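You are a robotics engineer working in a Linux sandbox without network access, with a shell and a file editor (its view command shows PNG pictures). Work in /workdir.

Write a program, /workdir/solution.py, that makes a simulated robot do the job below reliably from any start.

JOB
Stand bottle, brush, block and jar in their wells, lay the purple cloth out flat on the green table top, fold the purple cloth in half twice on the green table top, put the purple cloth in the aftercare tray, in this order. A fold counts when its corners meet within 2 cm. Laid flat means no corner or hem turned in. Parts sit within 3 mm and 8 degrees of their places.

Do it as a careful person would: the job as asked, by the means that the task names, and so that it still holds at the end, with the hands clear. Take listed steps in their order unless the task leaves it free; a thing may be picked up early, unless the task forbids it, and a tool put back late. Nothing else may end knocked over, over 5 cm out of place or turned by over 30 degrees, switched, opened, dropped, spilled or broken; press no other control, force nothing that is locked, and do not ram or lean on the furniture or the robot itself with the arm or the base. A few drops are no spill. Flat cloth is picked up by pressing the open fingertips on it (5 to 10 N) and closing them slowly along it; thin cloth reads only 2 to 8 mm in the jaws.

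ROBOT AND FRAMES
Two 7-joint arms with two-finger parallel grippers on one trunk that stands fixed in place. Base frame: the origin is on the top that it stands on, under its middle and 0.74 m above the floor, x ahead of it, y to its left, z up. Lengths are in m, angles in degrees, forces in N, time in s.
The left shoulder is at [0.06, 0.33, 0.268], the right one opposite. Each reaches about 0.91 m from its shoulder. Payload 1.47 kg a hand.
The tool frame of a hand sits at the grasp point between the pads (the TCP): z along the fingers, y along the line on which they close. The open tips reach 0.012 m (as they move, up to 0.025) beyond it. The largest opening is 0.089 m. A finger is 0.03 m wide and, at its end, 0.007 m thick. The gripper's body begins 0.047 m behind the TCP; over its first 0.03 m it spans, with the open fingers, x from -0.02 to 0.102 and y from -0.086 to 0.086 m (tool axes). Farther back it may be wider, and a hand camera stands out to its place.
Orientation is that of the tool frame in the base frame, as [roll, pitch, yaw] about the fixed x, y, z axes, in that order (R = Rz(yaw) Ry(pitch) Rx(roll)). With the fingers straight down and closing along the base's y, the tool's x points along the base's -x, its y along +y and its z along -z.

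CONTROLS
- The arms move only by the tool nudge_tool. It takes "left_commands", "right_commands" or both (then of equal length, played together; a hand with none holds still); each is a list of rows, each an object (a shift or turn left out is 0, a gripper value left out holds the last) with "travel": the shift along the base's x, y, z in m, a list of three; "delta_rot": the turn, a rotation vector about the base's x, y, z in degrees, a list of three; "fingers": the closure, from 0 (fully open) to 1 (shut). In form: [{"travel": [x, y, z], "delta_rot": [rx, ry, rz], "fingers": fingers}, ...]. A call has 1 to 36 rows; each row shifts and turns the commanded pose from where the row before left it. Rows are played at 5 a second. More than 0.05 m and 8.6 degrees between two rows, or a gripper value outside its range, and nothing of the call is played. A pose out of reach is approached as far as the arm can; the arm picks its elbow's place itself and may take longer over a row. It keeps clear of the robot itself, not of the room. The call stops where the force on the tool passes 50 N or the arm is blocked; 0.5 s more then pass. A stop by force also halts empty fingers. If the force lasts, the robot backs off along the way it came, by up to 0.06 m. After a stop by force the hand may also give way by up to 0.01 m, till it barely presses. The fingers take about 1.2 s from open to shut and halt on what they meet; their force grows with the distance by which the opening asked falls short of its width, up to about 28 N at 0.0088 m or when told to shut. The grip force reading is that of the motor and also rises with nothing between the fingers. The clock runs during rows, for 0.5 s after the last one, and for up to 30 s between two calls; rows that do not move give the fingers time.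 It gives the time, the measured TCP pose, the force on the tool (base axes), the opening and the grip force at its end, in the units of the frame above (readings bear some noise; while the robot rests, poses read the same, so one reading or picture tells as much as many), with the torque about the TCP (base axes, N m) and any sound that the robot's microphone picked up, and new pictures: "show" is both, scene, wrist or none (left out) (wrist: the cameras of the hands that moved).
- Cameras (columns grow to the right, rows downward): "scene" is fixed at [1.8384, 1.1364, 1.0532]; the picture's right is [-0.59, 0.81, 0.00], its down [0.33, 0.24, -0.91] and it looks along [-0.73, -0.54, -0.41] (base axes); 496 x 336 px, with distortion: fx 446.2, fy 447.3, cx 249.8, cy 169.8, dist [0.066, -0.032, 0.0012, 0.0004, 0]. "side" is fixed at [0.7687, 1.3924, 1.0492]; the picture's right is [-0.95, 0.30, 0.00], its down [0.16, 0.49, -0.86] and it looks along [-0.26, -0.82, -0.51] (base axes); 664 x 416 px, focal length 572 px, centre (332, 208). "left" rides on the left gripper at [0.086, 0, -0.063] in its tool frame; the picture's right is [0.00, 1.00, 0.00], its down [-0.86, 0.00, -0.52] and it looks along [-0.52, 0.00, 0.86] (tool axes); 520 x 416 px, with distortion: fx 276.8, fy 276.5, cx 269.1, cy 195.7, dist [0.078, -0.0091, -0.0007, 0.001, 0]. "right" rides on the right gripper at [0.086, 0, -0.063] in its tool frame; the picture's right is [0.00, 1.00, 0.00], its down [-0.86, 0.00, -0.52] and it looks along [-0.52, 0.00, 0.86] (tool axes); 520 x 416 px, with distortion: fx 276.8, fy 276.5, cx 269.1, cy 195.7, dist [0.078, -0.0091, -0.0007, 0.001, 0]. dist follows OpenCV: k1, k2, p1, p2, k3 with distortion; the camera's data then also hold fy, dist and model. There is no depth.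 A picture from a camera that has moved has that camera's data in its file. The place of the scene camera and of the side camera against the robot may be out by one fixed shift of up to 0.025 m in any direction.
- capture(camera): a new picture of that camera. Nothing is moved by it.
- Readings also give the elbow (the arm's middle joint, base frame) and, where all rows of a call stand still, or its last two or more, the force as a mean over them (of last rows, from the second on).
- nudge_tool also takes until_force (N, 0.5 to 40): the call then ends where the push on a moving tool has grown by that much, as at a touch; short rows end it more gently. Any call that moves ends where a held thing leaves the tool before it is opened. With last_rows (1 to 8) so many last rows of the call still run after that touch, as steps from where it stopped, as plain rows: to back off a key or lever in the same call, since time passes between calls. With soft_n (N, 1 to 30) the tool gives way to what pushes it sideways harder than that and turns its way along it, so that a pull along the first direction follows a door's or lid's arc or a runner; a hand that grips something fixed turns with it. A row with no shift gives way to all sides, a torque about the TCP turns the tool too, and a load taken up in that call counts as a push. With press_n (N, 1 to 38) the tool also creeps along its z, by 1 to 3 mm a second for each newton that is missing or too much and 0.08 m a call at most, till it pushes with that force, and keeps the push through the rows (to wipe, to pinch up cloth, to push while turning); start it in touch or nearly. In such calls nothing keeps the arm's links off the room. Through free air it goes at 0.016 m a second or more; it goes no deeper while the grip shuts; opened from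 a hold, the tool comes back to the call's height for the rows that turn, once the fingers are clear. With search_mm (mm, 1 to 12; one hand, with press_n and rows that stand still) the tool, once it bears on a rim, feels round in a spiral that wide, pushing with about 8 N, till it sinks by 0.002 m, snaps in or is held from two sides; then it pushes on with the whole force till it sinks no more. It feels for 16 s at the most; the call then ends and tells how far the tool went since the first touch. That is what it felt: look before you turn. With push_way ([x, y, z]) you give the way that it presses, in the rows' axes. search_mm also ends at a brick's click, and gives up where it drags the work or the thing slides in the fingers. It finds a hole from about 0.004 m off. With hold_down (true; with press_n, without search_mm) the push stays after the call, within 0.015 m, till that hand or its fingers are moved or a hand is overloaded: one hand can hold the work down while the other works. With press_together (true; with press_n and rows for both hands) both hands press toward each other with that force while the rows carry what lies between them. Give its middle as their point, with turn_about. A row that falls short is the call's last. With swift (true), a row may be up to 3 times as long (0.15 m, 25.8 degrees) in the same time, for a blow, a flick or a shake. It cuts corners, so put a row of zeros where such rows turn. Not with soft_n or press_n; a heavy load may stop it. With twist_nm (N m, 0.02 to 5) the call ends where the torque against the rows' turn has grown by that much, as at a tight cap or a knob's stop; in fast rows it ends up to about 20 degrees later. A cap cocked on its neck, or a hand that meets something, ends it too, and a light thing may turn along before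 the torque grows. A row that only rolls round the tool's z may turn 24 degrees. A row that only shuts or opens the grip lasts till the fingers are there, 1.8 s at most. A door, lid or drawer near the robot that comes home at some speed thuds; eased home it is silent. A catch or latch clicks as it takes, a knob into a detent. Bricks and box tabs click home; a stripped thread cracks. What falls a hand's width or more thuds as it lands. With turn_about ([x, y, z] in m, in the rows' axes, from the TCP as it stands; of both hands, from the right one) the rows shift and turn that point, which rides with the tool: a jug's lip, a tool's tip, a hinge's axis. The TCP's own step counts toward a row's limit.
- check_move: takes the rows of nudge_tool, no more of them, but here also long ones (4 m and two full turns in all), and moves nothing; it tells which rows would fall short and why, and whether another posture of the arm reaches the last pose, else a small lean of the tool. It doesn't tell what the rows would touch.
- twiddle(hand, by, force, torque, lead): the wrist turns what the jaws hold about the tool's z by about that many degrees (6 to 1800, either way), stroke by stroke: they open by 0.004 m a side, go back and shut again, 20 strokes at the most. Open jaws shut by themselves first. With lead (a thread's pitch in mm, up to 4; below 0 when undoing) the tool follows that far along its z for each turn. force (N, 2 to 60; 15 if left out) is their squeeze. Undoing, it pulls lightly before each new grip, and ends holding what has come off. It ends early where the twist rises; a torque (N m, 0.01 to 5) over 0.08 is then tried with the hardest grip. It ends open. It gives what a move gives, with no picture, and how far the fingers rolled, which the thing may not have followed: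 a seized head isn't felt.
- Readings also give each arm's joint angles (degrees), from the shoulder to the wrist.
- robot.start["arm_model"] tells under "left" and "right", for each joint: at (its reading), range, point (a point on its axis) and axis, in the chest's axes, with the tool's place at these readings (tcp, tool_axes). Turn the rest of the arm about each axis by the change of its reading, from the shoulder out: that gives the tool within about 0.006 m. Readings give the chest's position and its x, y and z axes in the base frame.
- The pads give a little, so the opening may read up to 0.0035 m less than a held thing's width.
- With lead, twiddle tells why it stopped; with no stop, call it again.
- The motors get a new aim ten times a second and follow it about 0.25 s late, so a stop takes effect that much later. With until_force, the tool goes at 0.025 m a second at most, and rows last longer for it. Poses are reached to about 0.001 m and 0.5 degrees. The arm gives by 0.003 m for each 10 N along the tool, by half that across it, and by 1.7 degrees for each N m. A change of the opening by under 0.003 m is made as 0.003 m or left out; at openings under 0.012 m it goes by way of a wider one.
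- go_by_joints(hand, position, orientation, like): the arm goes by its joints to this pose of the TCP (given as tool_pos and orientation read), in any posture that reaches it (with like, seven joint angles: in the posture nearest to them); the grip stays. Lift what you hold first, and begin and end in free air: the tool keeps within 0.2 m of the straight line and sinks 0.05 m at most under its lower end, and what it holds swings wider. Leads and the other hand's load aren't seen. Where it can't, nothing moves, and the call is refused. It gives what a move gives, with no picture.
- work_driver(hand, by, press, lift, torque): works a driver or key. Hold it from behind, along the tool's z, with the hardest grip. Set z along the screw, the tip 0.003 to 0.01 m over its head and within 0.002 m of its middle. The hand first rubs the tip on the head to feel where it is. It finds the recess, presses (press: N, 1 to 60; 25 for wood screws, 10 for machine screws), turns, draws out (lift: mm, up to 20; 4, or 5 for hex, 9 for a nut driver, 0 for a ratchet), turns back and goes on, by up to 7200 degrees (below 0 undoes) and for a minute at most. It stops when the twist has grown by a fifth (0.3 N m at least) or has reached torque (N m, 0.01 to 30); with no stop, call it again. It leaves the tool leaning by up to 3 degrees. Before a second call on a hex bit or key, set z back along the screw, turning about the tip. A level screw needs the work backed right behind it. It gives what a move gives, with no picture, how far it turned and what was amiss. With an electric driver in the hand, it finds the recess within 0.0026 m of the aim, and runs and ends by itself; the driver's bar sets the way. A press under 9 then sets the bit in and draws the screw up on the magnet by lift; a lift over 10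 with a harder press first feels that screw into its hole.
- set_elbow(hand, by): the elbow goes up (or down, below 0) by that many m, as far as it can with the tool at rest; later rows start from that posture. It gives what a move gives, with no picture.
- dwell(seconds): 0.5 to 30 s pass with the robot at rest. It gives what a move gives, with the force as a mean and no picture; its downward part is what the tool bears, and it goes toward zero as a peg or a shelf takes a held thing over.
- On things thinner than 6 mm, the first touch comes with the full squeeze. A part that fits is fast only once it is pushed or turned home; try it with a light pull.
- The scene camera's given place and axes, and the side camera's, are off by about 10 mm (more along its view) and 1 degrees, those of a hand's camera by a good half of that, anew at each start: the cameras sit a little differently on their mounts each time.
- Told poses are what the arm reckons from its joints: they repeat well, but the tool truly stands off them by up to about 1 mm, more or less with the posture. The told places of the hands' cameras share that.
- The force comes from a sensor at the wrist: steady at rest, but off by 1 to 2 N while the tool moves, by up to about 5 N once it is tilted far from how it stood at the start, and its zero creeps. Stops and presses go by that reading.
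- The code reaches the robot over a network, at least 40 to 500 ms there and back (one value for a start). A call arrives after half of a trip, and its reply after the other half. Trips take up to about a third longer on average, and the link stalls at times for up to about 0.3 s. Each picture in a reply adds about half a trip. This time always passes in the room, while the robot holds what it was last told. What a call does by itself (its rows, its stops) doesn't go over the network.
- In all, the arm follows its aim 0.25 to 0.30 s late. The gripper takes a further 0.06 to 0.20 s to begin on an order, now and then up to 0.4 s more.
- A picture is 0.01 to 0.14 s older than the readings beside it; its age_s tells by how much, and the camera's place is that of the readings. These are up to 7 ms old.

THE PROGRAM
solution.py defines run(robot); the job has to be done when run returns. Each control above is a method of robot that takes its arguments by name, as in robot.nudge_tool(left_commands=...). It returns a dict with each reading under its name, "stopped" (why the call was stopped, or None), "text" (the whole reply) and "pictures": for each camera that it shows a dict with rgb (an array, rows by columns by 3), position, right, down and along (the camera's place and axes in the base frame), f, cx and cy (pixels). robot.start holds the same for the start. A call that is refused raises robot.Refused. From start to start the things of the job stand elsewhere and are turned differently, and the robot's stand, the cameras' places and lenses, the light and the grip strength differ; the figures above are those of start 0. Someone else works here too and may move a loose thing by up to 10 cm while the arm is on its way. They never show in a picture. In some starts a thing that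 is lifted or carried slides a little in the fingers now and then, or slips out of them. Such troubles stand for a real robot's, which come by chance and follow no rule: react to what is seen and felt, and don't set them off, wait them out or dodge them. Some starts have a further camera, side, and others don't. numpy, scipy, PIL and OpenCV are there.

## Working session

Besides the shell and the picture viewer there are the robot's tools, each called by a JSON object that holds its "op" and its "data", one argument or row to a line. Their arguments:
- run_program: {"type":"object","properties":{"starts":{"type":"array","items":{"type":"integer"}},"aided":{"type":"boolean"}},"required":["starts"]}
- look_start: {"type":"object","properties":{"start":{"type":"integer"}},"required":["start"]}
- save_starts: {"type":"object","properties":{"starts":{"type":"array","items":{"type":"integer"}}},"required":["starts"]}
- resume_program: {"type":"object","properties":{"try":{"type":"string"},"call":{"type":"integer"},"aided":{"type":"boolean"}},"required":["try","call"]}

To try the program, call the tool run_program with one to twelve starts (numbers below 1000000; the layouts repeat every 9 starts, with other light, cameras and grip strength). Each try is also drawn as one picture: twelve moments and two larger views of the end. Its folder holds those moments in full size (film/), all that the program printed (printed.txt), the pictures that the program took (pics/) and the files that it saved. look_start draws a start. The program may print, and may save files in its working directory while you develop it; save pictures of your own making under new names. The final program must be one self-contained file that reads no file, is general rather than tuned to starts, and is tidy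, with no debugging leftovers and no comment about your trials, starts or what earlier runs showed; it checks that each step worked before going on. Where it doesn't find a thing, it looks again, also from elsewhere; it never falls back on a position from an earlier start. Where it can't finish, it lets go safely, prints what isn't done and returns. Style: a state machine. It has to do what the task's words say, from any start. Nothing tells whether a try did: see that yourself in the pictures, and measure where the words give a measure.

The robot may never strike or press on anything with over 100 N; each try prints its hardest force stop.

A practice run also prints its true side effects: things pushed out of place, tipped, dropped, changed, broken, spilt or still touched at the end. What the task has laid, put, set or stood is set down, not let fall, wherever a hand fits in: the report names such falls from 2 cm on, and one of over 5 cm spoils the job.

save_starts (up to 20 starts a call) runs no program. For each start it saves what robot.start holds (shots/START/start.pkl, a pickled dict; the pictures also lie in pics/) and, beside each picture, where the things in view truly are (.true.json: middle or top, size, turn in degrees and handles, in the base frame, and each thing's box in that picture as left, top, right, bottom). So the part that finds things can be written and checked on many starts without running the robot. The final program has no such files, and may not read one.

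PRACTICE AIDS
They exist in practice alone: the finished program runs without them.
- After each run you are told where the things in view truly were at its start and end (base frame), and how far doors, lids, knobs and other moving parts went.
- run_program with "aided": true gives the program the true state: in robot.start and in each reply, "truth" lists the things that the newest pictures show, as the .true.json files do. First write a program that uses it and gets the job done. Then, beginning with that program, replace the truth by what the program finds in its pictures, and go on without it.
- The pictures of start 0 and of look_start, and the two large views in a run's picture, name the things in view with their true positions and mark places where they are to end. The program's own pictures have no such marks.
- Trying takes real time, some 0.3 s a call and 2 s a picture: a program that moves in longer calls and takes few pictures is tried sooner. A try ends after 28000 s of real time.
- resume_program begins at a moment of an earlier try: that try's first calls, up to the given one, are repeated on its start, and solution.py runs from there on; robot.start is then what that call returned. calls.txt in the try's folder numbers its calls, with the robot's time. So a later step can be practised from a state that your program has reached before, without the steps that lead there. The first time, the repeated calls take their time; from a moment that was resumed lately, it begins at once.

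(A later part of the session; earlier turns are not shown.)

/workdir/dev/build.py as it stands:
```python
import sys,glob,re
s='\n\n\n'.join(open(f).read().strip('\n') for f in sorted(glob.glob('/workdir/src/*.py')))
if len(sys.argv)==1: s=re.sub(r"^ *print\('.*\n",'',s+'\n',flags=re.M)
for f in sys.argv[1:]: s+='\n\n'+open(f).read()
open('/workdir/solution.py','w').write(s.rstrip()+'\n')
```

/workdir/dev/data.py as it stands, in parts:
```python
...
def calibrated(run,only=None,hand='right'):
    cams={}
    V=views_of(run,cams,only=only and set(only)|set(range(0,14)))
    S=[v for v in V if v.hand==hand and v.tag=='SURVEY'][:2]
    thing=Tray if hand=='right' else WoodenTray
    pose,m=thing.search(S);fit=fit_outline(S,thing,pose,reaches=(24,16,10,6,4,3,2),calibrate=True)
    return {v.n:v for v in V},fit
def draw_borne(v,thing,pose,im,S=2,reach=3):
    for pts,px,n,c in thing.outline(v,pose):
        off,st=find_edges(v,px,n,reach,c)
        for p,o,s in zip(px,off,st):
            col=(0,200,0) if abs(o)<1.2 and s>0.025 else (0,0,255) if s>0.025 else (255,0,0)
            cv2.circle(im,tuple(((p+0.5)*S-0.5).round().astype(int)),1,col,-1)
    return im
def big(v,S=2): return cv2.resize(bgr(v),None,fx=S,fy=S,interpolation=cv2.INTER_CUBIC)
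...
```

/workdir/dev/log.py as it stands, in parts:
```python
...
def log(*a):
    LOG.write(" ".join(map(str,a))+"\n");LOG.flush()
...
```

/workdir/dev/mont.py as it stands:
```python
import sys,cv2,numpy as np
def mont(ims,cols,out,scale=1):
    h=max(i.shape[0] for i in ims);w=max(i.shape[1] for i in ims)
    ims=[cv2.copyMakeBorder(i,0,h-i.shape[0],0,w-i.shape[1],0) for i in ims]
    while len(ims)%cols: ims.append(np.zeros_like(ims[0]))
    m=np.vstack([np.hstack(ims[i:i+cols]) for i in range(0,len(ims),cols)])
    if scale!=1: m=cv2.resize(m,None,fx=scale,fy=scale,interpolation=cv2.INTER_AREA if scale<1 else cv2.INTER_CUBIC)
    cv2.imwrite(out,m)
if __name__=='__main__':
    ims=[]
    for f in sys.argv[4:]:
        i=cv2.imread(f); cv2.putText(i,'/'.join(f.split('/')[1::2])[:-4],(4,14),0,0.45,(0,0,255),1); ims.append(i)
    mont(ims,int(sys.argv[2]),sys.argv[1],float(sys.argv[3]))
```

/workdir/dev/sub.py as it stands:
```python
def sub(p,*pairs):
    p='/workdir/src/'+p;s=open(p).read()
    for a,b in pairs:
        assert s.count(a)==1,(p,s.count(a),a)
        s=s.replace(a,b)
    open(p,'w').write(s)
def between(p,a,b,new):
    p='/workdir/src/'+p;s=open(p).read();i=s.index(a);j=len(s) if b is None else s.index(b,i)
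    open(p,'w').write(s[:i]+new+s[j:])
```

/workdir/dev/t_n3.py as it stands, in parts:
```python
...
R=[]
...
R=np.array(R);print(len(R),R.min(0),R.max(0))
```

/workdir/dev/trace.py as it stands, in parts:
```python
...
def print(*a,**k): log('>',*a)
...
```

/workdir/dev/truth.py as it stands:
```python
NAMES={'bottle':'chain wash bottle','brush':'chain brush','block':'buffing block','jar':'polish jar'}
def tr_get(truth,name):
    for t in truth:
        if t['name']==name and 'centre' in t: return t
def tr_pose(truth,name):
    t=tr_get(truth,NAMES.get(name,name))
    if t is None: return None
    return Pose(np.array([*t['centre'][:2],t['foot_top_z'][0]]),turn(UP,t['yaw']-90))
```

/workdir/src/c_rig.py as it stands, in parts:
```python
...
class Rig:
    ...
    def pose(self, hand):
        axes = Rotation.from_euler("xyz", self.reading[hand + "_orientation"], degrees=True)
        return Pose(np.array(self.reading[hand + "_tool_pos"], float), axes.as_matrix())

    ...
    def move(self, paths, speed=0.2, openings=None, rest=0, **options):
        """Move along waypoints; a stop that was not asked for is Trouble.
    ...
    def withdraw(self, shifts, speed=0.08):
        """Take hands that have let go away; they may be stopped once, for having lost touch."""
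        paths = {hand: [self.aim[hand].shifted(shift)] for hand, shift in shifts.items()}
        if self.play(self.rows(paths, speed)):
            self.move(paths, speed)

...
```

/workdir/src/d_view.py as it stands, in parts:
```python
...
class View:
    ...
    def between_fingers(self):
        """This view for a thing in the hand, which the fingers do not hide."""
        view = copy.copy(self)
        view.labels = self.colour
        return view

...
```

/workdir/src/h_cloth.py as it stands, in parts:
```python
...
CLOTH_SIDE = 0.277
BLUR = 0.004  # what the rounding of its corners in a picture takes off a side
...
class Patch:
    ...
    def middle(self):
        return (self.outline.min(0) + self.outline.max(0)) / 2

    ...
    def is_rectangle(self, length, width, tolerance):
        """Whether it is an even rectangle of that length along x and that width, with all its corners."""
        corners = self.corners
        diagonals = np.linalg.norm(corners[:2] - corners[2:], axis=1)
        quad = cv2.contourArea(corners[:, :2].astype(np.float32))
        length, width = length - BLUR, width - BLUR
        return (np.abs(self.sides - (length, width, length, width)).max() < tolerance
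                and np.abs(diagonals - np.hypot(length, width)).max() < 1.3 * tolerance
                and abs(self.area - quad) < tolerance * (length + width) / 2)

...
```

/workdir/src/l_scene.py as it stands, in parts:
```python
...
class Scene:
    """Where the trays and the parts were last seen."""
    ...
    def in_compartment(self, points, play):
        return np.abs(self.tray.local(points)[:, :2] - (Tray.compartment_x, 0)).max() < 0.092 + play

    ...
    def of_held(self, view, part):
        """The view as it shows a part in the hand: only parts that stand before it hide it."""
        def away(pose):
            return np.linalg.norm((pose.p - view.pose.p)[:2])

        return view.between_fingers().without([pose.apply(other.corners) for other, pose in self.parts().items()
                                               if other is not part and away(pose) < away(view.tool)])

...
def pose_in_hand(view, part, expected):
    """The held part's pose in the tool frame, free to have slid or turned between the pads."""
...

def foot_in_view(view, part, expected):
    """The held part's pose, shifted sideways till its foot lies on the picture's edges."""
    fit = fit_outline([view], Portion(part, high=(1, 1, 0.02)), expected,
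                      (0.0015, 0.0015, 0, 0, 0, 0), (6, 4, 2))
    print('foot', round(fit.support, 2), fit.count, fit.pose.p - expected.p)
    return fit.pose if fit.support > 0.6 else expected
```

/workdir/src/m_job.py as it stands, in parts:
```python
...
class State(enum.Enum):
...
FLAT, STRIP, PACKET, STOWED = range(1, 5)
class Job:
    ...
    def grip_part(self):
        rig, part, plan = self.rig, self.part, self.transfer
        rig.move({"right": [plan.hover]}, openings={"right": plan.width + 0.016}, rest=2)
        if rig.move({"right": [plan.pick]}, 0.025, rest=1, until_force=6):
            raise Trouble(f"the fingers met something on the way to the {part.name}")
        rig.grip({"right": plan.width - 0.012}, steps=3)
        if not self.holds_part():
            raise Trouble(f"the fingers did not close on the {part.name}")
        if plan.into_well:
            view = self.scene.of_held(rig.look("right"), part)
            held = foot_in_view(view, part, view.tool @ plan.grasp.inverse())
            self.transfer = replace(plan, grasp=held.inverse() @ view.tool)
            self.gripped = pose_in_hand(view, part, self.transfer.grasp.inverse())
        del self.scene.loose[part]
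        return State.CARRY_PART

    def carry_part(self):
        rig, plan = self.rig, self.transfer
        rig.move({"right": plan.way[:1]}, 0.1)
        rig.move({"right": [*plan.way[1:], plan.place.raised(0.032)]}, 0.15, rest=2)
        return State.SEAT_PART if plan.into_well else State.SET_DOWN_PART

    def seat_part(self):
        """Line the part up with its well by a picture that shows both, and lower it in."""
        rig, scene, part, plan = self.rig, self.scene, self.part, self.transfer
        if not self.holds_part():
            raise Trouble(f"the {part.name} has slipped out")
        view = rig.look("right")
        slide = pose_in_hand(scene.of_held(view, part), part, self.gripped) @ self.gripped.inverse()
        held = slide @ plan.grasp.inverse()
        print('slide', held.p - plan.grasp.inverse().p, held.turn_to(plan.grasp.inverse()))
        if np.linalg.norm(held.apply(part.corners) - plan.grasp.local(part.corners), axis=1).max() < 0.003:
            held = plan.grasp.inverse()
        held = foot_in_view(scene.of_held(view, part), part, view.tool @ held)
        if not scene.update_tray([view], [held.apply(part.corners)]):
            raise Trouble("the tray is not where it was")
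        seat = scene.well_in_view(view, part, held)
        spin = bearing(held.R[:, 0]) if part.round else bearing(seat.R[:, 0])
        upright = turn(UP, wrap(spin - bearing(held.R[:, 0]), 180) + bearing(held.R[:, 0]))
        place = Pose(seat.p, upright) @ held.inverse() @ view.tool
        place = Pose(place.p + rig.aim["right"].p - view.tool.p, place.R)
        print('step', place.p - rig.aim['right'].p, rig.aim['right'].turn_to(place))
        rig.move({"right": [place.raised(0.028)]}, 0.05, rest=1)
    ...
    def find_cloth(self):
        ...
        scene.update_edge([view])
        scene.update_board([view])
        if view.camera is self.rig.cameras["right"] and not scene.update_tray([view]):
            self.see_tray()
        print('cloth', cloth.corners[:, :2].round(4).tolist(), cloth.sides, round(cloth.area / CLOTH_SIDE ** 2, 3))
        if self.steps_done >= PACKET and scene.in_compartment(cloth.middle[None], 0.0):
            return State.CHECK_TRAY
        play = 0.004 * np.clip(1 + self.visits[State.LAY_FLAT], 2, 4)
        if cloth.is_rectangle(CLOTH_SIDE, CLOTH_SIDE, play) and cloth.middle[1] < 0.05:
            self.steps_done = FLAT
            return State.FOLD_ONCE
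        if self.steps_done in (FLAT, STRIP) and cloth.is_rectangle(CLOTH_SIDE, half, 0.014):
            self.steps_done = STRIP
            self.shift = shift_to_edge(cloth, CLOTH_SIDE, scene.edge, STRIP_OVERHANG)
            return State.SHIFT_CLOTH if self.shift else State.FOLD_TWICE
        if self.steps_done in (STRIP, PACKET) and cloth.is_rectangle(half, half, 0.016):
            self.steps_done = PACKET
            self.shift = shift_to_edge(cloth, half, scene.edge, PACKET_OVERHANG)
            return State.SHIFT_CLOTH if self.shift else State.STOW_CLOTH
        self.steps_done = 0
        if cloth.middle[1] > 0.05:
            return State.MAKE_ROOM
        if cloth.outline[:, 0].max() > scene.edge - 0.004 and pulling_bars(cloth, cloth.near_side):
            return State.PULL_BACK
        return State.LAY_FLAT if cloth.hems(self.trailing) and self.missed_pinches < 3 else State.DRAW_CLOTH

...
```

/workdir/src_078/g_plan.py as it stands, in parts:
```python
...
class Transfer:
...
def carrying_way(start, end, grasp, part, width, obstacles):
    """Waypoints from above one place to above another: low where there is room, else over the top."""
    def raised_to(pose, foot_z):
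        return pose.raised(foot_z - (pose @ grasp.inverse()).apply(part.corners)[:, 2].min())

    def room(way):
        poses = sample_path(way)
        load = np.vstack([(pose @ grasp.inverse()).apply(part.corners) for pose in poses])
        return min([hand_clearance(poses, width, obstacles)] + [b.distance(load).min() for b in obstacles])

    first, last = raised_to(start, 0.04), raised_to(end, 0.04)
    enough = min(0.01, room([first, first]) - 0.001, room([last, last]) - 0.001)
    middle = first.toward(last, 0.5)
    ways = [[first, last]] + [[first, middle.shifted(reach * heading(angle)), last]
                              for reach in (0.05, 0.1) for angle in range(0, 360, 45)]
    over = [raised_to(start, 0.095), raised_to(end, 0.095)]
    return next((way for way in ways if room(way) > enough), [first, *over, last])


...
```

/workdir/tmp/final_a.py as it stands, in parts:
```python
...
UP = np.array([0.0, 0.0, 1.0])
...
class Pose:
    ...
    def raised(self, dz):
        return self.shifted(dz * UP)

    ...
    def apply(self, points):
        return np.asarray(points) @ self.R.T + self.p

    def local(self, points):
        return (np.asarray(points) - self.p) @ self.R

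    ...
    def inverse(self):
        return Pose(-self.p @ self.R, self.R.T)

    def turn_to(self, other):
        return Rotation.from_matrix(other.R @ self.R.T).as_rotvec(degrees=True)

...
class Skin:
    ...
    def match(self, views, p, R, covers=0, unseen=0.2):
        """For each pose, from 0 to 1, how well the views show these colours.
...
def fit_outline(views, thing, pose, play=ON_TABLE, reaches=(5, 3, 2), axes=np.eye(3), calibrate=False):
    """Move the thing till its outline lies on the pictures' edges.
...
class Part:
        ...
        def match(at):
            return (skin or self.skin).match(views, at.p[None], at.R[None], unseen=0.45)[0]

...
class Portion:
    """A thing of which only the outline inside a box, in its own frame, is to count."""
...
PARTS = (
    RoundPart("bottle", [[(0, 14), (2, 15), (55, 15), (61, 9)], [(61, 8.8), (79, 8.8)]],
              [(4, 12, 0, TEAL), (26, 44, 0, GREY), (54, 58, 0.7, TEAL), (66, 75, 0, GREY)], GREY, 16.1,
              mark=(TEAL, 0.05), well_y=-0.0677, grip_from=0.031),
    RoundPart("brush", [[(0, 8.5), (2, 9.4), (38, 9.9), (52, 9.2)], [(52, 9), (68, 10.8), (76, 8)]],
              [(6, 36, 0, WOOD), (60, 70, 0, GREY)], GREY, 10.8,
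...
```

```bash
cd /workdir; cat dev/off.py | head -40; cat > dev/held.py <<'EOF'
# held.py RUN... : estimate of the held part at SEAT_PART against the truth
exec(open('/workdir/dev/data.py').read())
import re,io,contextlib
np.set_printoptions(precision=1,suppress=True,linewidth=200)
def ff(view,part,expected): return fit_outline([view], Portion(part, high=(1, 1, 0.02)), expected,(0.0015, 0.0015, 0, 0, 0, 0), (6, 4, 2))
out=[]
for run in sys.argv[1:]:
  for d in sorted(glob.glob('/workdir/runs/%s_*'%run)):
    name=d.split('/')[-1]
    L=[(int(m[1]),m[2]) for m in (re.match(r'  #(\d+) capture right (GRIP_PART|SEAT_PART)',l) for l in open(d+'/log.txt')) if m]
    if not L: continue
    with contextlib.redirect_stdout(io.StringIO()):
        try: V,fit=calibrated(name,[n for n,_ in L])
        except Exception as e: continue
    for (n,a),(k,b) in zip(L,L[1:]):
        if (a,b)!=('GRIP_PART','SEAT_PART'): continue
        g,s=V[n],V[k]
        if not s.truth: continue
        c=[(np.linalg.norm(p.middle(tr_pose(s.truth,p.name))-s.tool.p),p) for p in PARTS if tr_pose(s.truth,p.name) and tr_pose(g.truth,p.name)]
        if not c: continue
        part=min(c,key=rating)[1]
        def scene_of(v):
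            sc=Scene();sc.loose={p:tr_pose(v.truth,p.name) for p in PARTS if tr_pose(v.truth,p.name)};return sc.of_held(v,part)
        with contextlib.redirect_stdout(io.StringIO()):
            vg,vs=scene_of(g),scene_of(s);tg,ts=tr_pose(g.truth,part.name),tr_pose(s.truth,part.name)
            f=ff(vg,part,tg);h0=f.pose if f.support>0.6 else tg
            grasp=h0.inverse()@g.tool;gripped=pose_in_hand(vg,part,grasp.inverse())
            unslid=s.tool@grasp.inverse();fu=ff(vs,part,unslid)
            slid=s.tool@pose_in_hand(vs,part,gripped)@gripped.inverse()@grasp.inverse();fs=ff(vs,part,slid)
            size=np.linalg.norm(slid.apply(part.corners)-unslid.apply(part.corners),axis=1).max()
            true=s.tool@(g.tool.inverse()@tg);tsz=ts.p-true.p;ref=ff(vs,part,ts)
        tilt=lambda a,b:np.degrees(np.arccos(np.clip(a.R[:,2]@b.R[:,2],-1,1)))
        r=dict(name=name,part=part.name,true=tsz*1000,ttilt=tilt(ts,true),size=size*1000,us=fu.support,ur=np.linalg.norm(fu.pose.p-unslid.p)*1000,ue=np.linalg.norm((fu.pose.p-ref.pose.p)[:2])*1000,
               ss=fs.support,sr=np.linalg.norm(fs.pose.p-slid.p)*1000,se=np.linalg.norm((fs.pose.p-ref.pose.p)[:2])*1000,stilt=tilt(slid,ts),sz=(slid.p-ts.p)[2]*1000)
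        out.append(r)
        if size>0.003 or np.linalg.norm(tsz)>0.002 or r['ttilt']>2:
            print('%-13s %-6s true %s %.1f° | est %.1f | unslid s%.2f r%.1f e%.1f | slid s%.2f r%.1f e%.1f tilt %.1f dz %.1f'%tuple(r.values()),flush=True)
pickle.dump(out,open('/workdir/tmp/held_%s.pkl'%sys.argv[1],'wb'));print(len(out))
EOF
python3 dev/build.py >/dev/null; ls runs | sed 's/_.*//' | uniq -c | awk '$1>3{printf "%s(%s) ",$2,$1}'; echo; (timeout 550 python3 dev/held.py 112 113 108 > tmp/held_a.txt 2>&1 &  timeout 550 python3 dev/held.py 099 074 > tmp/held_b.txt 2>&1; wait); cat tmp/held_a.txt tmp/held_b.txt
```

```text
import sys,glob,pickle,time
exec(''.join(open(f).read() for f in sorted(glob.glob('/workdir/src/*.py'))))
exec(open('/workdir/dev/truth.py').read())
class Fake:
    Refused=Exception
    def __init__(s,n=0): s.start=pickle.load(open('/workdir/shots/%d/start.pkl'%n,'rb'))
np.set_printoptions(precision=3,suppress=True,linewidth=170)
049(9) 052(8) 053(6) 054(6) 055(4) 058(4) 062(6) 071(9) 074(12) 075(6) 078(12) 081(12) 085(12) 090(12) 099(12) 108(12) 112(12) 113(8) 
112_start130  jar    true [ 0.6  0.6 -0.3] 0.1° | est 3.8 | unslid s1.00 r0.3 e0.2 | slid s1.00 r0.3 e1.0 tilt 4.8 dz 0.1
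112_start133  block  true [ 0.8  0.2 -4.2] 0.4° | est 5.4 | unslid s0.78 r0.7 e1.6 | slid s0.97 r0.2 e0.2 tilt 1.3 dz -0.3
112_start137  bottle true [-0.3 -1.   0.3] 0.1° | est 3.1 | unslid s0.96 r1.3 e0.2 | slid s0.96 r1.5 e0.4 tilt 2.4 dz -0.1
112_start137  brush  true [ 0.4 -0.4  0.2] 0.1° | est 3.8 | unslid s0.66 r0.8 e0.2 | slid s0.74 r0.5 e1.4 tilt 3.4 dz 0.5
112_start137  block  true [-0.1  0.2  0.2] 0.2° | est 3.1 | unslid s0.97 r0.8 e0.1 | slid s0.97 r0.3 e1.1 tilt 0.3 dz 1.7
113_start110  bottle true [ 0.7  0.  -0.3] 0.1° | est 4.1 | unslid s0.96 r0.9 e0.2 | slid s0.94 r2.7 e0.9 tilt 3.0 dz 0.5
113_start120  bottle true [  3.3   5.9 -16.3] 0.1° | est 0.0 | unslid s0.45 r3.5 e8.9 | slid s0.45 r3.5 e8.9 tilt 0.1 dz 16.3
113_start121  block  true [-0.5  0.2 -2.2] 0.2° | est 2.5 | unslid s0.73 r2.2 e1.5 | slid s0.98 r0.1 e0.1 tilt 0.1 dz -0.2
113_start141  brush  true [0.4 0.2 2.1] 0.3° | est 3.0 | unslid s0.67 r2.7 e2.1 | slid s0.69 r0.4 e0.2 tilt 1.9 dz 0.1
108_start110  bottle true [ 0.5  0.3 -0.2] 0.0° | est 4.8 | unslid s0.98 r0.8 e0.2 | slid s0.96 r3.1 e1.0 tilt 3.7 dz 0.5
108_start110  brush  true [0.  0.5 1.7] 0.2° | est 3.1 | unslid s0.66 r3.4 e2.3 | slid s0.93 r0.1 e1.1 tilt 0.7 dz 1.0
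108_start120  block  true [-0.7  0.1  0.1] 0.2° | est 3.2 | unslid s1.00 r2.1 e0.1 | slid s1.00 r0.2 e0.8 tilt 1.0 dz 1.1
108_start124  block  true [ 0.4 -0.3  0.2] 0.3° | est 5.0 | unslid s1.00 r2.9 e0.1 | slid s0.97 r0.6 e1.1 tilt 2.5 dz 2.7
125
099_start102  jar    true [-0.4  0.  -3.5] 0.3° | est 2.6 | unslid s0.92 r2.3 e2.1 | slid s0.92 r1.1 e0.7 tilt 1.2 dz 1.5
099_start111  block  true [-0.6 -1.1 -2.9] 0.2° | est 2.8 | unslid s0.70 r2.7 e2.0 | slid s0.95 r0.2 e0.5 tilt 1.0 dz 0.7
099_start113  brush  true [0.1 0.8 2. ] 0.1° | est 0.0 | unslid s0.66 r3.0 e1.8 | slid s0.66 r3.0 e1.8 tilt 0.1 dz -2.0
099_start116  block  true [ 0.6  0.  -2.8] 0.3° | est 1.9 | unslid s0.95 r1.8 e1.8 | slid s0.97 r0.0 e0.7 tilt 0.2 dz 1.1
074_start48   brush  true [-1.3  1.6 -0.7] 0.2° | est 2.0 | unslid s0.74 r0.3 e1.0 | slid s0.65 r0.4 e1.1 tilt 1.6 dz -0.5
074_start48   block  true [-0.4  2.3 -0. ] 0.4° | est 0.9 | unslid s0.97 r0.5 e0.1 | slid s0.97 r0.1 e0.3 tilt 0.2 dz 0.4
90
```

```bash
cd /workdir; grep -n "STATE\|capture\|slide\|in hand\|foot\|TRUE" runs/113_start120/log.txt | head -30; cat > tmp/a.py <<'EOF'
exec(open('/workdir/dev/data.py').read())
import re
name='113_start120'
L=[(int(m[1]),m[2]) for m in (re.match(r'  #(\d+) capture right (GRIP_PART|SEAT_PART)',l) for l in open('/workdir/runs/'+name+'/log.txt')) if m][:2]
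V,fit=calibrated(name,[n for n,_ in L])
part=PARTS[0];ims=[]
for n,_ in L:
    v=V[n];t=tr_pose(v.truth,part.name);print(t.p,v.tool.p)
    ims.append(draw_borne(v.between_fingers(),part,t,big(v)))
cv2.imwrite('/workdir/tmp/m.png',np.hstack(ims))
EOF
python3 tmp/a.py
```

```text
1:STATE SURVEY 0.0 n 0
3:  #2 capture left SURVEY
7:  #6 capture left SURVEY
10:  #9 capture right SURVEY
14:  #13 capture right SURVEY
24:STATE REACH_PART 35.4 n 13
28:  #17 capture right REACH_PART
30:STATE GRIP_PART 47.1 n 17
34:  #21 capture right GRIP_PART
35:> foot 1.0 47 [0.0002 0.0002 0.    ]
36:> in hand [0.87, 0.88]
37:STATE CARRY_PART 56.1 n 21
40:STATE SEAT_PART 62.9 n 23
41:  #24 capture right SEAT_PART
42:> in hand [0.29, 0.43]
43:> slide [ 0.  0. -0.] [ 0.  0. -0.]
44:> foot 0.46 46 [-0.0033 -0.0011  0.    ]
46:STATE PUT_BACK_PART 62.9 n 24
48:STATE SET_DOWN_PART 69.1 n 25
52:STATE FIND_PARTS 76.6 n 28
54:  #30 capture right FIND_PARTS
56:  #32 capture right FIND_PARTS
62:  #34 capture right FIND_PARTS
67:STATE REACH_PART 86.5 n 34
71:  #38 capture right REACH_PART
73:STATE GRIP_PART 96.6 n 38
77:STATE LET_GO 103.8 n 40
81:STATE FIND_PARTS 107.8 n 43
84:  #46 capture right FIND_PARTS
90:  #48 capture right FIND_PARTS
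[ 0.347 -0.156  0.   ] [ 0.348 -0.155  0.056]
[ 0.279 -0.447  0.022] [ 0.277 -0.452  0.094]
```

View /workdir/tmp/m.png

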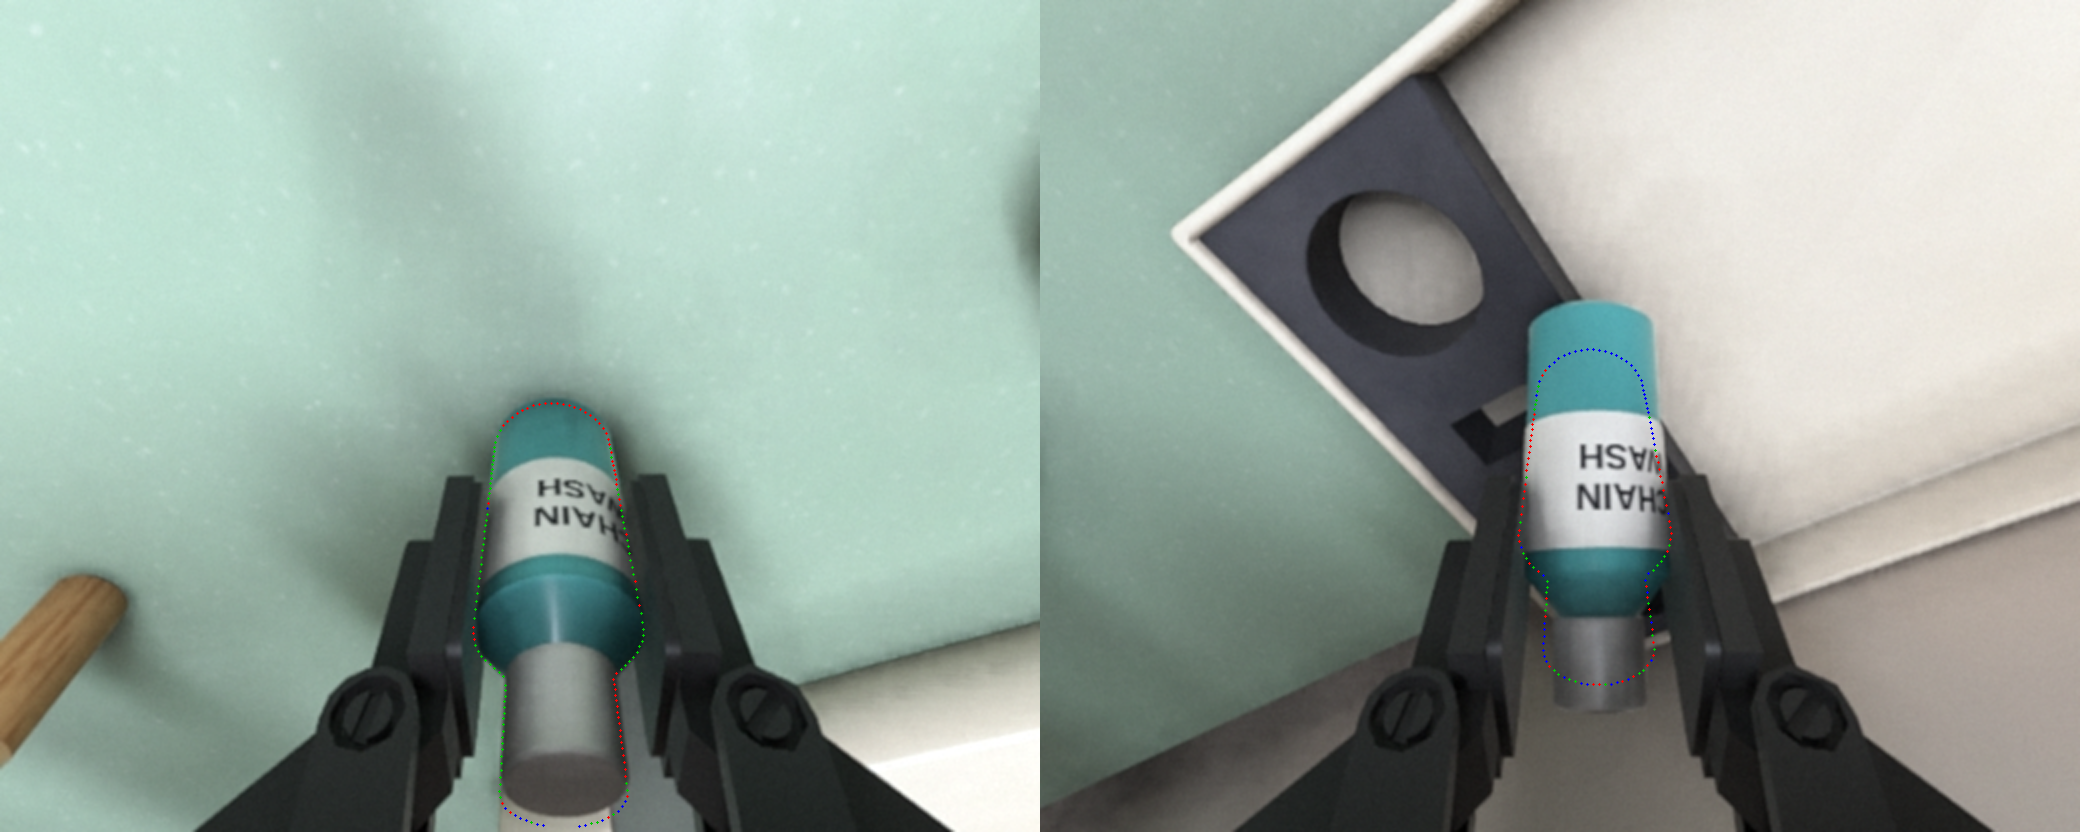

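```bash
cd /workdir; cp -r src tmp/src_bak_0715; cat > tmp/e.py <<'EOF'
exec(open('/workdir/dev/sub.py').read())
sub('g_plan.py',("raised_to(start, 0.04), raised_to(end, 0.04)","raised_to(start, 0.048), raised_to(end, 0.053)"))
sub('m_job.py',
("""        rig.move({"right": [*plan.way[1:], plan.place.raised(0.032)]}, 0.15, rest=2)
""","""        rig.move({"right": plan.way[1:]}, 0.15, rest=1)
        if rig.move({"right": [plan.place.raised(0.032)]}, 0.025, rest=1, until_force=3):
            rig.withdraw({"right": 0.008 * UP})
"""),
("""            held = foot_in_view(view, part, view.tool @ plan.grasp.inverse())
""","""            held = foot_in_view(view, part, view.tool @ plan.grasp.inverse()).pose
"""),
("""        slide = pose_in_hand(scene.of_held(view, part), part, self.gripped) @ self.gripped.inverse()
        held = slide @ plan.grasp.inverse()
        print('slide', held.p - plan.grasp.inverse().p, held.turn_to(plan.grasp.inverse()))
        if np.linalg.norm(held.apply(part.corners) - plan.grasp.local(part.corners), axis=1).max() < 0.003:
            held = plan.grasp.inverse()
        held = foot_in_view(scene.of_held(view, part), part, view.tool @ held)
""","""        held = held_in_view(scene.of_held(view, part), part, plan.grasp, self.gripped)
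"""),
("cloth.is_rectangle(CLOTH_SIDE, CLOTH_SIDE, play)","cloth.is_rectangle(CLOTH_SIDE - BLUR, CLOTH_SIDE - BLUR, play)"),
("cloth.is_rectangle(CLOTH_SIDE, half, 0.014)","cloth.is_rectangle(CLOTH_SIDE, half, 0.016)"),
("cloth.is_rectangle(half, half, 0.016)","cloth.is_rectangle(half, half, 0.02)"),
("""            self.steps_done = 0
            return State.FIND_CLOTH
        if not scene.in_compartment(cloth.outline, 0.004):""","""            self.steps_done = STRIP
            return State.FINISH
        if not scene.in_compartment(cloth.outline, 0.004):"""))
sub('h_cloth.py',("        length, width = length - BLUR, width - BLUR\n",""))
between('l_scene.py','def foot_in_view',None,'''def foot_in_view(view, part, expected):
    """The held part, shifted sideways till its foot lies on the picture's edges if they bear that out."""
    fit = fit_outline([view], Portion(part, high=(1, 1, 0.02)), expected,
                      (0.0015, 0.0015, 0, 0, 0, 0), (6, 4, 2))
    print('foot', round(fit.support, 2), fit.count, fit.pose.p - expected.p)
    return fit if fit.support > 0.6 else replace(fit, pose=expected)


def held_in_view(view, part, grasp, gripped):
    """The held part's pose: as it was gripped, unless the picture shows that it has slid since."""
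    slide = pose_in_hand(view, part, gripped) @ gripped.inverse()
    held = slide @ grasp.inverse()
    print('slide', held.p - grasp.inverse().p, held.turn_to(grasp.inverse()))
    still, slid = (foot_in_view(view, part, view.tool @ pose) for pose in (grasp.inverse(), held))
    return still.pose if still.support > max(0.6, slid.support - 0.05) else slid.pose


''')
EOF
python3 tmp/e.py; cat src/i_fold.py; grep -n "BLUR" src/*.py
```

```text
# ---------------------------------------------------------------- ways of the hands with the cloth

EDGE_PINCH, HEM_PINCH = 0.028, 0.036
MOST_SHIFT = 0.04  # of the wooden tray, to make room
FOLD_SKEW = 0.5  # lets the lower layer reach farther, by what the outside of the second fold takes up


def tips_at(point, R):
    """The pose that puts the shut fingertips at the point."""
    return Pose(np.asarray(point, float) - TIP * R[:, 2], R)


def bar_paths(bars, first, yaws):
    """Each hand's poses at the ends of a bar, given as rows of (middle, bearing, roll, length).

    The hand `first` has the end from which the bearing runs; the roll points the fingers to its right.
    """
    second = HANDS[1 - HANDS.index(first)]
    return {hand: [tips_at(middle + end * length / 2 * heading(angle),
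                           turn(heading(angle), -roll) @ hand_axes(angle + yaw))
                   for middle, angle, roll, length in bars]
            for hand, end, yaw in zip((first, second), (-1, 1), yaws)}


def ways_to_hold(bars, firsts=("left",)):
    """The paths for a bar, with each hand's camera facing either way along it."""
    return (bar_paths(bars, first, yaws) for first in firsts for yaws in ((180, 180), (0, 180), (180, 0), (0, 0)))


def flat_spot(obstacles, edge):
    """Where the cloth can be swept out with the most room at its sides, and that room."""
    half = CLOTH_SIDE / 2
    border = block_points(np.linspace(-half - 0.05, half, 34), (-half, half), (0.012,))
    y, yaw = block_points(np.arange(-0.22, -0.03, 0.003), range(-12, 13, 2), (0,)).T[:2]
    axes = turn(UP, yaw[:, None])
    middles = np.c_[edge - 0.018 - half * np.abs(axes[:, 0, :2]).sum(1), y, 0 * y]
    points = middles[:, None] + border @ axes.transpose(0, 2, 1)
    room = np.min([box.distance(points).min(1) for box in obstacles], 0)
    best = (np.minimum(room, 0.035) - 0.0007 * np.abs(yaw) - 0.05 * np.abs(y + 0.13)).argmax()
    return Pose(middles[best], axes[best]), room[best]


def easing_push(board, tray, edge):
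    """Where along the wooden tray's right side to push and how far, for the most room from the least shift."""
    def merit(push):
        along, depth = push
        shift = depth * WoodenTray.stance ** 2 / (WoodenTray.stance ** 2 + along ** 2)
        pushed = board.nudged(np.array([0, shift, 0, 0, 0, np.degrees(shift * along) / WoodenTray.stance ** 2]))
        room = flat_spot([Box(pushed, WoodenTray.size), Box(tray, Tray.size)], edge)[1]
        return min(room, 0.021) - 0.1 * shift - (shift > MOST_SHIFT)

    return max(itertools.product(np.linspace(-0.135, 0.135, 5), np.arange(0.012, 0.07, 0.005)), key=merit)


def drawing_way(cloth, spot, scene):
    """From a pinch near the middle of the cloth's right edge, off any rim, across the spot to the aftercare tray."""
    R, middle = hand_axes(180), cloth.middle[0] - 0.012
    others = [box for box in scene.obstacles() if box.pose is not scene.board]

    def pinch_at(x, inset):
        edge = cloth.outline[np.abs(cloth.outline[:, 0] - x) < 0.015]
        return np.array([x, edge[edge[:, 1] < edge[:, 1].mean(), 1].max() + inset + EDGE_PINCH / 2, 0])

    def room(point):
        pads = point + block_points((-0.015, 0.015), np.linspace(-1, 1, 5) * (EDGE_PINCH / 2 + 0.008), (0,))
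        beyond = (np.abs(scene.board.local(pads)[:, :2]) - np.array(WoodenTray.size[:2]) / 2).max(1)
        return min(np.abs(beyond + 0.005).min() - 0.005, hand_clearance([tips_at(point, R)], EDGE_PINCH, others), 0.008)

    reach = min(0.06, 0.3 * np.ptp(cloth.outline[:, 0]))
    grips = [(dx, inset, pinch_at(middle + dx, inset))
             for dx in np.linspace(-reach, reach, 25) for inset in (0.008, 0.02, 0.035, 0.05, 0.07)]
    _, grip = max(((min(room(p), 2 * room(p)) - 0.1 * abs(dx) - 0.3 * inset, p) for dx, inset, p in grips), key=rating)
    x = spot.p[0] + grip[0] - middle - 0.004
    end = np.array([x, scene.tray.apply((x - scene.tray.p[0], 0.097, 0))[1] + 0.05, 0.004])
    farthest = np.array([x, max(end[1] - 0.022, spot.p[1] - 0.13), 0.008])
    end[1] = max(end[1], farthest[1])
    print('draw', grip, room(grip), end)
    return [tips_at(p, R) for p in (grip + 0.035 * UP, grip + 0.05 * UP, at_height(0.4 * end + 0.6 * grip, 0.06),
                                    farthest + (0, 0.06, 0.032), farthest, end)]


def pinches_at(cloth, a, b, inset):
    """Where to pinch the cloth near the ends of the hem a-b."""
    along = unit(b - a)
    inward = (inset + HEM_PINCH / 2) * np.cross(along, UP)
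    return [cloth.onto(corner + inward + end * (0.009 + inset / 2) * along) for corner, end in ((a, 1), (b, -1))]


def laying_bars(a, b, turned_over, spot):
    """From pinches at a and b, up till the cloth hangs free, and out over the table's edge."""
    middle, span, inward = (a + b) / 2, np.linalg.norm(b - a), np.cross(unit(b - a), UP)
    end = bearing(spot.R[:, 0]) - 90
    twist = wrap(bearing(b - a) - end + 180 * turned_over)
    pinch = [(middle + z * UP, end + twist, 0, span) for z in (0.15, 0.012)]
    lift = [(middle + 0.02 * inward + 0.05 * UP, end + twist, 0),
            (0.7 * spot.apply((0, 0, 0.2)) + 0.3 * at_height(middle, 0.2), end + 0.75 * twist, 0),
            (spot.apply((-0.02, 0, 0.28)), end + 0.2 * twist, 15)]
    sweep = [(-0.09, 0.28, 28), (-0.168, 0.248, 35), (-0.088, 0.219, 28), (-0.009, 0.183, 21), (0.062, 0.136, 14),
             (0.103, 0.101, 8), (0.132, 0.076, 3), (0.153, 0.056, 0), (0.167, 0.04, 0), (0.176, 0.025, 0),
             (0.182, 0.012, 0)]
    return pinch + [(*bar, span - 0.004) for bar in lift + [(spot.apply((u, 0, z)), end, roll) for u, z, roll in sweep]]


def shortened(path):
    """A sweep that starts as this one does, but ends well on the table."""
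    return [pose.shifted((-0.25 * (pose.p[0] - path[0].p[0]), 0, 0)) for pose in path]


def laying_plans(cloth, facing, deeper, spot):
    """For each hem, the likeliest first, the ways to take it; turning the cloth over comes second."""
    options = [(flaw + 0.02 * turned_over, a, b, turned_over)
               for flaw, a, b in cloth.hems(facing) for turned_over in (False, True)]
    return ([paths for inset in (0.004, 0.015)
             for paths in ways_to_hold(laying_bars(*pinches_at(cloth, a, b, inset + deeper), turned_over, spot))]
            for _, a, b, turned_over in sorted(options, key=rating))


def pulling_bars(cloth, spot, inset=0.0):
    """Fingertips stroke the near corners outward, press on them, and draw the cloth back to the spot.

    Where the near hem is not whole, they press on the nearest stretch of cloth that is wide enough.
    """
    def bars(near, down, hold, inner_span, span):
        start, end = bearing(near.R[:, 0]) - 90, bearing(spot.R[:, 0]) - 90
        span -= 2 * inset
        inner_span = min(inner_span, span)
        return [(near.apply(down + 0.15 * UP), start, 0, inner_span), (near.apply(down), start, 0, inner_span),
                (near.apply(hold), start, 0, span), (spot.apply(hold - (CLOTH_SIDE / 2, 0, 0)), end, 0, span + 0.002)]

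    right, left = cloth.corners[[0, 3]]
    if abs(cloth.sides[3] - CLOTH_SIDE) < 0.025:
        near = Pose((right + left) / 2, turn(UP, bearing(left - right) - 90))
        down, hold = block_points((0.035, 0.007), (0,), (0.004,))
        return bars(near, down, hold, CLOTH_SIDE - 0.085, CLOTH_SIDE - 0.024)
    near, across = cloth.near_side, np.linspace(-1, 1, 59) * (CLOTH_SIDE / 2 - 0.022)
    for depth in np.arange(0.014, 0.15, 0.01):
        covered = across[cloth.covers(near.apply(block_points((depth,), across, (0,)))) > 0.007]
        if len(covered) and np.ptp(covered) > 0.15:
            hold = np.array([depth, (covered[0] + covered[-1]) / 2, 0.012])
            return bars(near, hold + 0.01 * UP, hold, np.ptp(covered), np.ptp(covered))
    return None


def halving_bars(near, far, crease):
    """From a pinch at both ends of the cloth's middle line, up, and out toward the left to the crease's place."""
    middle, span = (near + far) / 2, np.linalg.norm(far - near) - 0.022
    start = bearing(far - near) + FOLD_SKEW
    lift = [(middle + z * UP, start, 0, span) for z in (0.15, 0.012, 0.15)]
    sweep = [(-0.215, 0.145, 12), (-0.215, 0.136, 20), (-0.135, 0.112, 24), (-0.07, 0.064, 25), (-0.032, 0.032, 25),
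             (-0.012, 0.016, 25), (-0.004, 0.009, 25), (0, 0.005, 25)]
    return lift + [(crease + (0, y, z), 0, roll, span) for y, z, roll in sweep]


SCOOP_ROLL = 32
STRIP_OVERHANG, PACKET_OVERHANG = 0.014, 0.010


def shift_to_edge(cloth, length, edge, overhang):
    """Where to press on the folded cloth and where to slide that place, unless its end overhangs as it should."""
    far = cloth.far_side
    if abs(far.p[0] - edge - overhang) < 0.0065 and abs(cloth.angle) < 5:
        return None
    goal = Pose(np.array([edge + overhang, far.p[1], 0]), np.eye(3))
    back = Pose(np.array([-0.036 if goal.p[0] > far.p[0] else 0.04 - length, 0, 0]), np.eye(3))
    return far @ back, goal @ back


def scoop_pose(point, axes, roll, opening):
    """The pose, rolled from those axes toward the table, that puts the far fingertip's inner edge at the point."""
    R = turn((0, 1, 0), roll) @ axes
    outward = R[:, 1] * np.sign(R[0, 1])
    return Pose(point - (tip_reach(opening) + 0.0015) * R[:, 2] - opening / 2 * outward, R)


def scoop_at(brink, axes, depth):
    """Poses that bring one finger up under cloth that overhangs the table's edge, and those in which they shut."""
    way = [(0.03, 0.17), (0.03, 0.02), (0.03, -0.031), (0.007, -0.031),
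           (0.003, -0.004), (-0.001, 0.007), (-0.005, 0.009)]
    come = [scoop_pose(brink + (x, 0, z), axes, SCOOP_ROLL - 14 * (z > 0.1), MAX_OPENING) for x, z in way]
    shut = [scoop_pose(brink + (-0.005 - (depth - 0.005) * share ** 2, 0, 0.009), axes, SCOOP_ROLL,
                       MAX_OPENING + share * (0.003 - MAX_OPENING)) for share in np.linspace(0, 1, 9)[1:]]
    return come, shut


def page_turn(hand, far, near, edge):
    """Poses that scoop up the hem at `far`, turn it over onto `near`, and come away; the hands lean apart."""
    axes, brink = hand_axes(270 if hand == "left" else 90, -13), np.array([edge, far[1], 0])
    held = brink + (-0.013, 0, 0.009)
    laid = near + (far[0] - edge + 0.024, 0, 0.017)
    bow = ((0.15, 0.035), (0.35, 0.072), (0.55, 0.083), (0.79, 0.074), (0.9, 0.045), (0.968, 0.018), (1, 0))
    arc = [scoop_pose(held + share * (laid - held) + z * UP, axes,
                      SCOOP_ROLL - (SCOOP_ROLL + 5) * min(1, 1.4 * share), 0.003) for share, z in bow]
    away = [arc[-1].shifted((x, 0, z)) for x, z in ((-0.024, 0), (-0.024, 0.04), (0.06, 0.11))]
    return *scoop_at(brink, axes, 0.013), arc, away


def stowing_way(cloth, edge, tray):
    """Poses that scoop up the packet by its crease, swing it round to face the tray, and draw it over the rim."""
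    def crease_at(point, angle, roll):
        return tips_at(point, turn(heading(angle + 90), roll) @ hand_axes(angle + 90))

    def compartment(y, z):
        return tray.apply((Tray.compartment_x + 0.002, y, z))

    crease = cloth.far_side.p
    brink = np.array([edge, crease[1], 0])
    end = bearing(tray.R[:, 0]) - 90 - bearing(crease - cloth.corners[[0, 3]].mean(0))
    middle = crease - (0.07, 0, 0)
    pivot = [crease_at(middle + share ** 2 * (compartment(0.24, 0) - middle) + 0.05 * heading(share * end)
                       + (0.03 * np.sin(np.pi * share), 0, 0.02), share * end, SCOOP_ROLL * (1 - share / 2))
             for share in (0.25, 0.5, 0.75, 1)]
    bow = ((0.13, 0.045, 16), (0.03, 0.05, 10), (-0.03, 0.035, 2), (crease[0] - edge - 0.062, 0.018, 0))
    over = [crease_at(compartment(y, z), end, roll) for y, z, roll in bow]
    return *scoop_at(brink, hand_axes(90), 0.008), pivot + over, [over[-1].raised(0.1)]
src/h_cloth.py:4:BLUR = 0.004  # what the rounding of its corners in a picture takes off a side
src/m_job.py:276:        if cloth.is_rectangle(CLOTH_SIDE - BLUR, CLOTH_SIDE - BLUR, play) and cloth.middle[1] < 0.05:
src/m_job.py:395:        length = min(self.cloth.sides[0], CLOTH_SIDE - BLUR) * unit(corners[1] - corners[0])
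```

```bash
cd /workdir; cat dev/rect.py; grep -h "^> cloth\|STATE\|TRUE.*corn\|spread" runs/113_start110/log.txt | head -60 | cut -c1-220; cat dev/sum.py
```

```text
import glob,re,sys,numpy as np,collections,cv2
np.set_printoptions(precision=1,suppress=True,linewidth=200)
R=collections.defaultdict(list)
for run in sys.argv[1:]:
  for f in sorted(glob.glob('/workdir/runs/%s_*/log.txt'%run)):
    L=open(f).read().split('\n');st=''
    for i,l in enumerate(L):
        if l.startswith('STATE'): st=l.split()[1]
        if l.startswith('> cloth [['):
            C=np.array(eval(l[8:l.index(']]')+2]));area=float(l.split()[-1])*0.277**2
            t=next((x for x in L[i:i+5] if x.startswith('> TRUE cloth [[')),None)
            if not t: continue
            T=np.array(eval(t[t.index('[['):t.index(']]')+2]));d=np.sort(eval(t.split('dist ')[1].split(' {')[0]))
            k='packet' if d[-1]<21 else 'strip' if d[1]<16 and d[2]>260 else 'flat' if d[0]>265 and T[:,2].min()>-3 and d[4]>378 else None
            if not k: continue
            if st=='CHECK_TRAY': k+=' tray'
            s=np.linalg.norm(np.roll(C,-1,0)-C,axis=1);dg=np.linalg.norm(C[:2]-C[2:],axis=1)
            R[k].append(np.r_[s,dg,(area-cv2.contourArea(C.astype(np.float32)))/(s.sum()/4)]*1000)
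for k,v in R.items():
    v=np.array(v);print(k,len(v));print('  min',v.min(0));print('  med',np.median(v,0));print('  max',v.max(0))
STATE SURVEY 0.0 n 0
STATE REACH_PART 17.2 n 10
STATE GRIP_PART 31.4 n 16
STATE CARRY_PART 39.6 n 20
STATE SEAT_PART 45.2 n 22
STATE CHECK_PART 71.6 n 28
STATE REACH_PART 71.6 n 29
STATE GRIP_PART 80.7 n 34
STATE CARRY_PART 89.2 n 38
STATE SEAT_PART 94.2 n 40
STATE CHECK_PART 102.3 n 45
STATE REACH_PART 102.3 n 46
STATE GRIP_PART 116.9 n 55
STATE CARRY_PART 125.4 n 59
STATE SEAT_PART 130.6 n 61
STATE CHECK_PART 138.5 n 66
STATE REACH_PART 138.5 n 67
STATE GRIP_PART 145.4 n 72
STATE CARRY_PART 153.8 n 76
STATE SEAT_PART 158.9 n 78
STATE CHECK_PART 185.6 n 84
STATE FIND_PARTS 185.6 n 85
STATE FIND_CLOTH 188.8 n 87
> cloth [[0.2024, 0.1473], [0.4639, 0.167], [0.4619, 0.3293], [0.1973, 0.3011]] [0.2622 0.1623 0.2661 0.1539] 0.603
STATE MAKE_ROOM 198.7 n 93
STATE DRAW_CLOTH 198.7 n 93
STATE FIND_CLOTH 220.2 n 101
> cloth [[0.2519, -0.215], [0.5255, -0.2724], [0.4998, -0.0105], [0.2288, -0.0418]] [0.2796 0.2631 0.2728 0.1747] 0.883
STATE LAY_FLAT 227.3 n 104
STATE FIND_CLOTH 259.5 n 118
> cloth [[0.3196, -0.2614], [0.5539, -0.2737], [0.5511, -0.0074], [0.3313, 0.0072]] [0.2347 0.2663 0.2203 0.2689] 0.807
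STATE PULL_BACK 267.0 n 121
STATE FIND_CLOTH 292.3 n 133
> cloth [[0.2353, -0.2612], [0.5067, -0.2764], [0.5194, -0.0018], [0.2477, 0.0114]] [0.2718 0.2749 0.272  0.2729] 0.983
STATE FOLD_ONCE 300.6 n 138
STATE FIND_CLOTH 342.1 n 157
> cloth [[0.2556, -0.146], [0.5324, -0.1496], [0.5384, -0.0125], [0.2586, -0.0133]] [0.2769 0.1372 0.2798 0.1328] 0.503
STATE SHIFT_CLOTH 352.1 n 164
STATE FIND_CLOTH 365.9 n 171
> cloth [[0.2771, -0.1441], [0.5552, -0.1543], [0.5607, -0.0109], [0.2809, -0.0131]] [0.2784 0.1435 0.2798 0.131 ] 0.505
STATE FOLD_TWICE 368.7 n 173
STATE FIND_CLOTH 401.7 n 186
> cloth [[0.2777, -0.1469], [0.4095, -0.1539], [0.4166, -0.0125], [0.29, 0.0067]] [0.132  0.1415 0.128  0.1541] 0.266
STATE DRAW_CLOTH 409.1 n 189
STATE FIND_CLOTH 431.8 n 198
> cloth [[0.2637, -0.148], [0.4003, -0.2643], [0.4578, -0.1341], [0.3466, -0.043]] [0.1794 0.1424 0.1438 0.1338] 0.316
STATE DRAW_CLOTH 439.1 n 201
STATE FIND_CLOTH 461.5 n 210
> cloth [[0.2645, -0.1369], [0.4056, -0.2581], [0.461, -0.1372], [0.353, -0.0361]] [0.186  0.133  0.1479 0.1342] 0.323
STATE DRAW_CLOTH 468.6 n 213
STATE LET_GO 483.0 n 219
STATE FIND_CLOTH 486.3 n 222
> cloth [[0.2623, -0.1342], [0.4039, -0.2529], [0.4586, -0.127], [0.3458, -0.0313]] [0.1848 0.1373 0.1479 0.1325] 0.318
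STATE DRAW_CLOTH 492.8 n 225
STATE FIND_CLOTH 515.1 n 234
> cloth [[0.2808, -0.2392], [0.442, -0.218], [0.4387, -0.13], [0.2674, -0.1229]] [0.1626 0.0881 0.1715 0.1172] 0.306
STATE DRAW_CLOTH 522.2 n 237
STATE FIND_CLOTH 544.5 n 246
> cloth [[0.2743, -0.2208], [0.4053, -0.2647], [0.4522, -0.1616], [0.3214, -0.0554]] [0.1382 0.1133 0.1685 0.1719] 0.328
STATE DRAW_CLOTH 551.6 n 249
# sum.py RUN : one line a start: states (short), troubles, final corner spread
import sys,glob,re
S=dict(SURVEY='S',FIND_PARTS='f',REACH_PART='r',GRIP_PART='g',CARRY_PART='',SEAT_PART='s',CHECK_PART='',PUT_BACK_PART='B',SET_DOWN_PART='d',FIND_CLOTH='.',MAKE_ROOM='M',DRAW_CLOTH='D',LAY_FLAT='L',PULL_BACK='P',FOLD_ONCE='1',FOLD_TWICE='2',STOW_CLOTH='T',CHECK_TRAY='c',SHIFT_CLOTH='h',LET_GO='',SHAKE_OUT='K',FINISH='!')
for r in sorted(glob.glob('/workdir/runs/%s_*'%sys.argv[1])):
    L=open(r+'/log.txt').read().split('\n');o='';tr=[];last=''
    for l in L:
        if l.startswith('STATE'):
            s=l.split()[1]
            if s in('FOLD_TWICE','STOW_CLOTH','FINISH') and last:
                C=eval(last[last.index('[['):last.index(']]')+2]);d=eval(last.split('dist ')[1].split(' {')[0])
                o+='(%d)'%(max(d[2],d[3]) if s=='FOLD_TWICE' and d[2]<100 else max(d) if s!='FOLD_TWICE' else max(d[0],d[5]));last=''
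            o+=S.get(s,'<'+s+'>')
        elif l.startswith('> TRUE cloth [['): last=l
        elif re.match(r'> [A-Z_]+:',l) or 'Error' in l: tr.append(l[2:100]);o+='X'
    print(r.split('/')[-1],'L%d'%(int(r.split('start')[1])%9),o)
    for t in dict.fromkeys(tr): print('     ',tr.count(t),'x',t)
```

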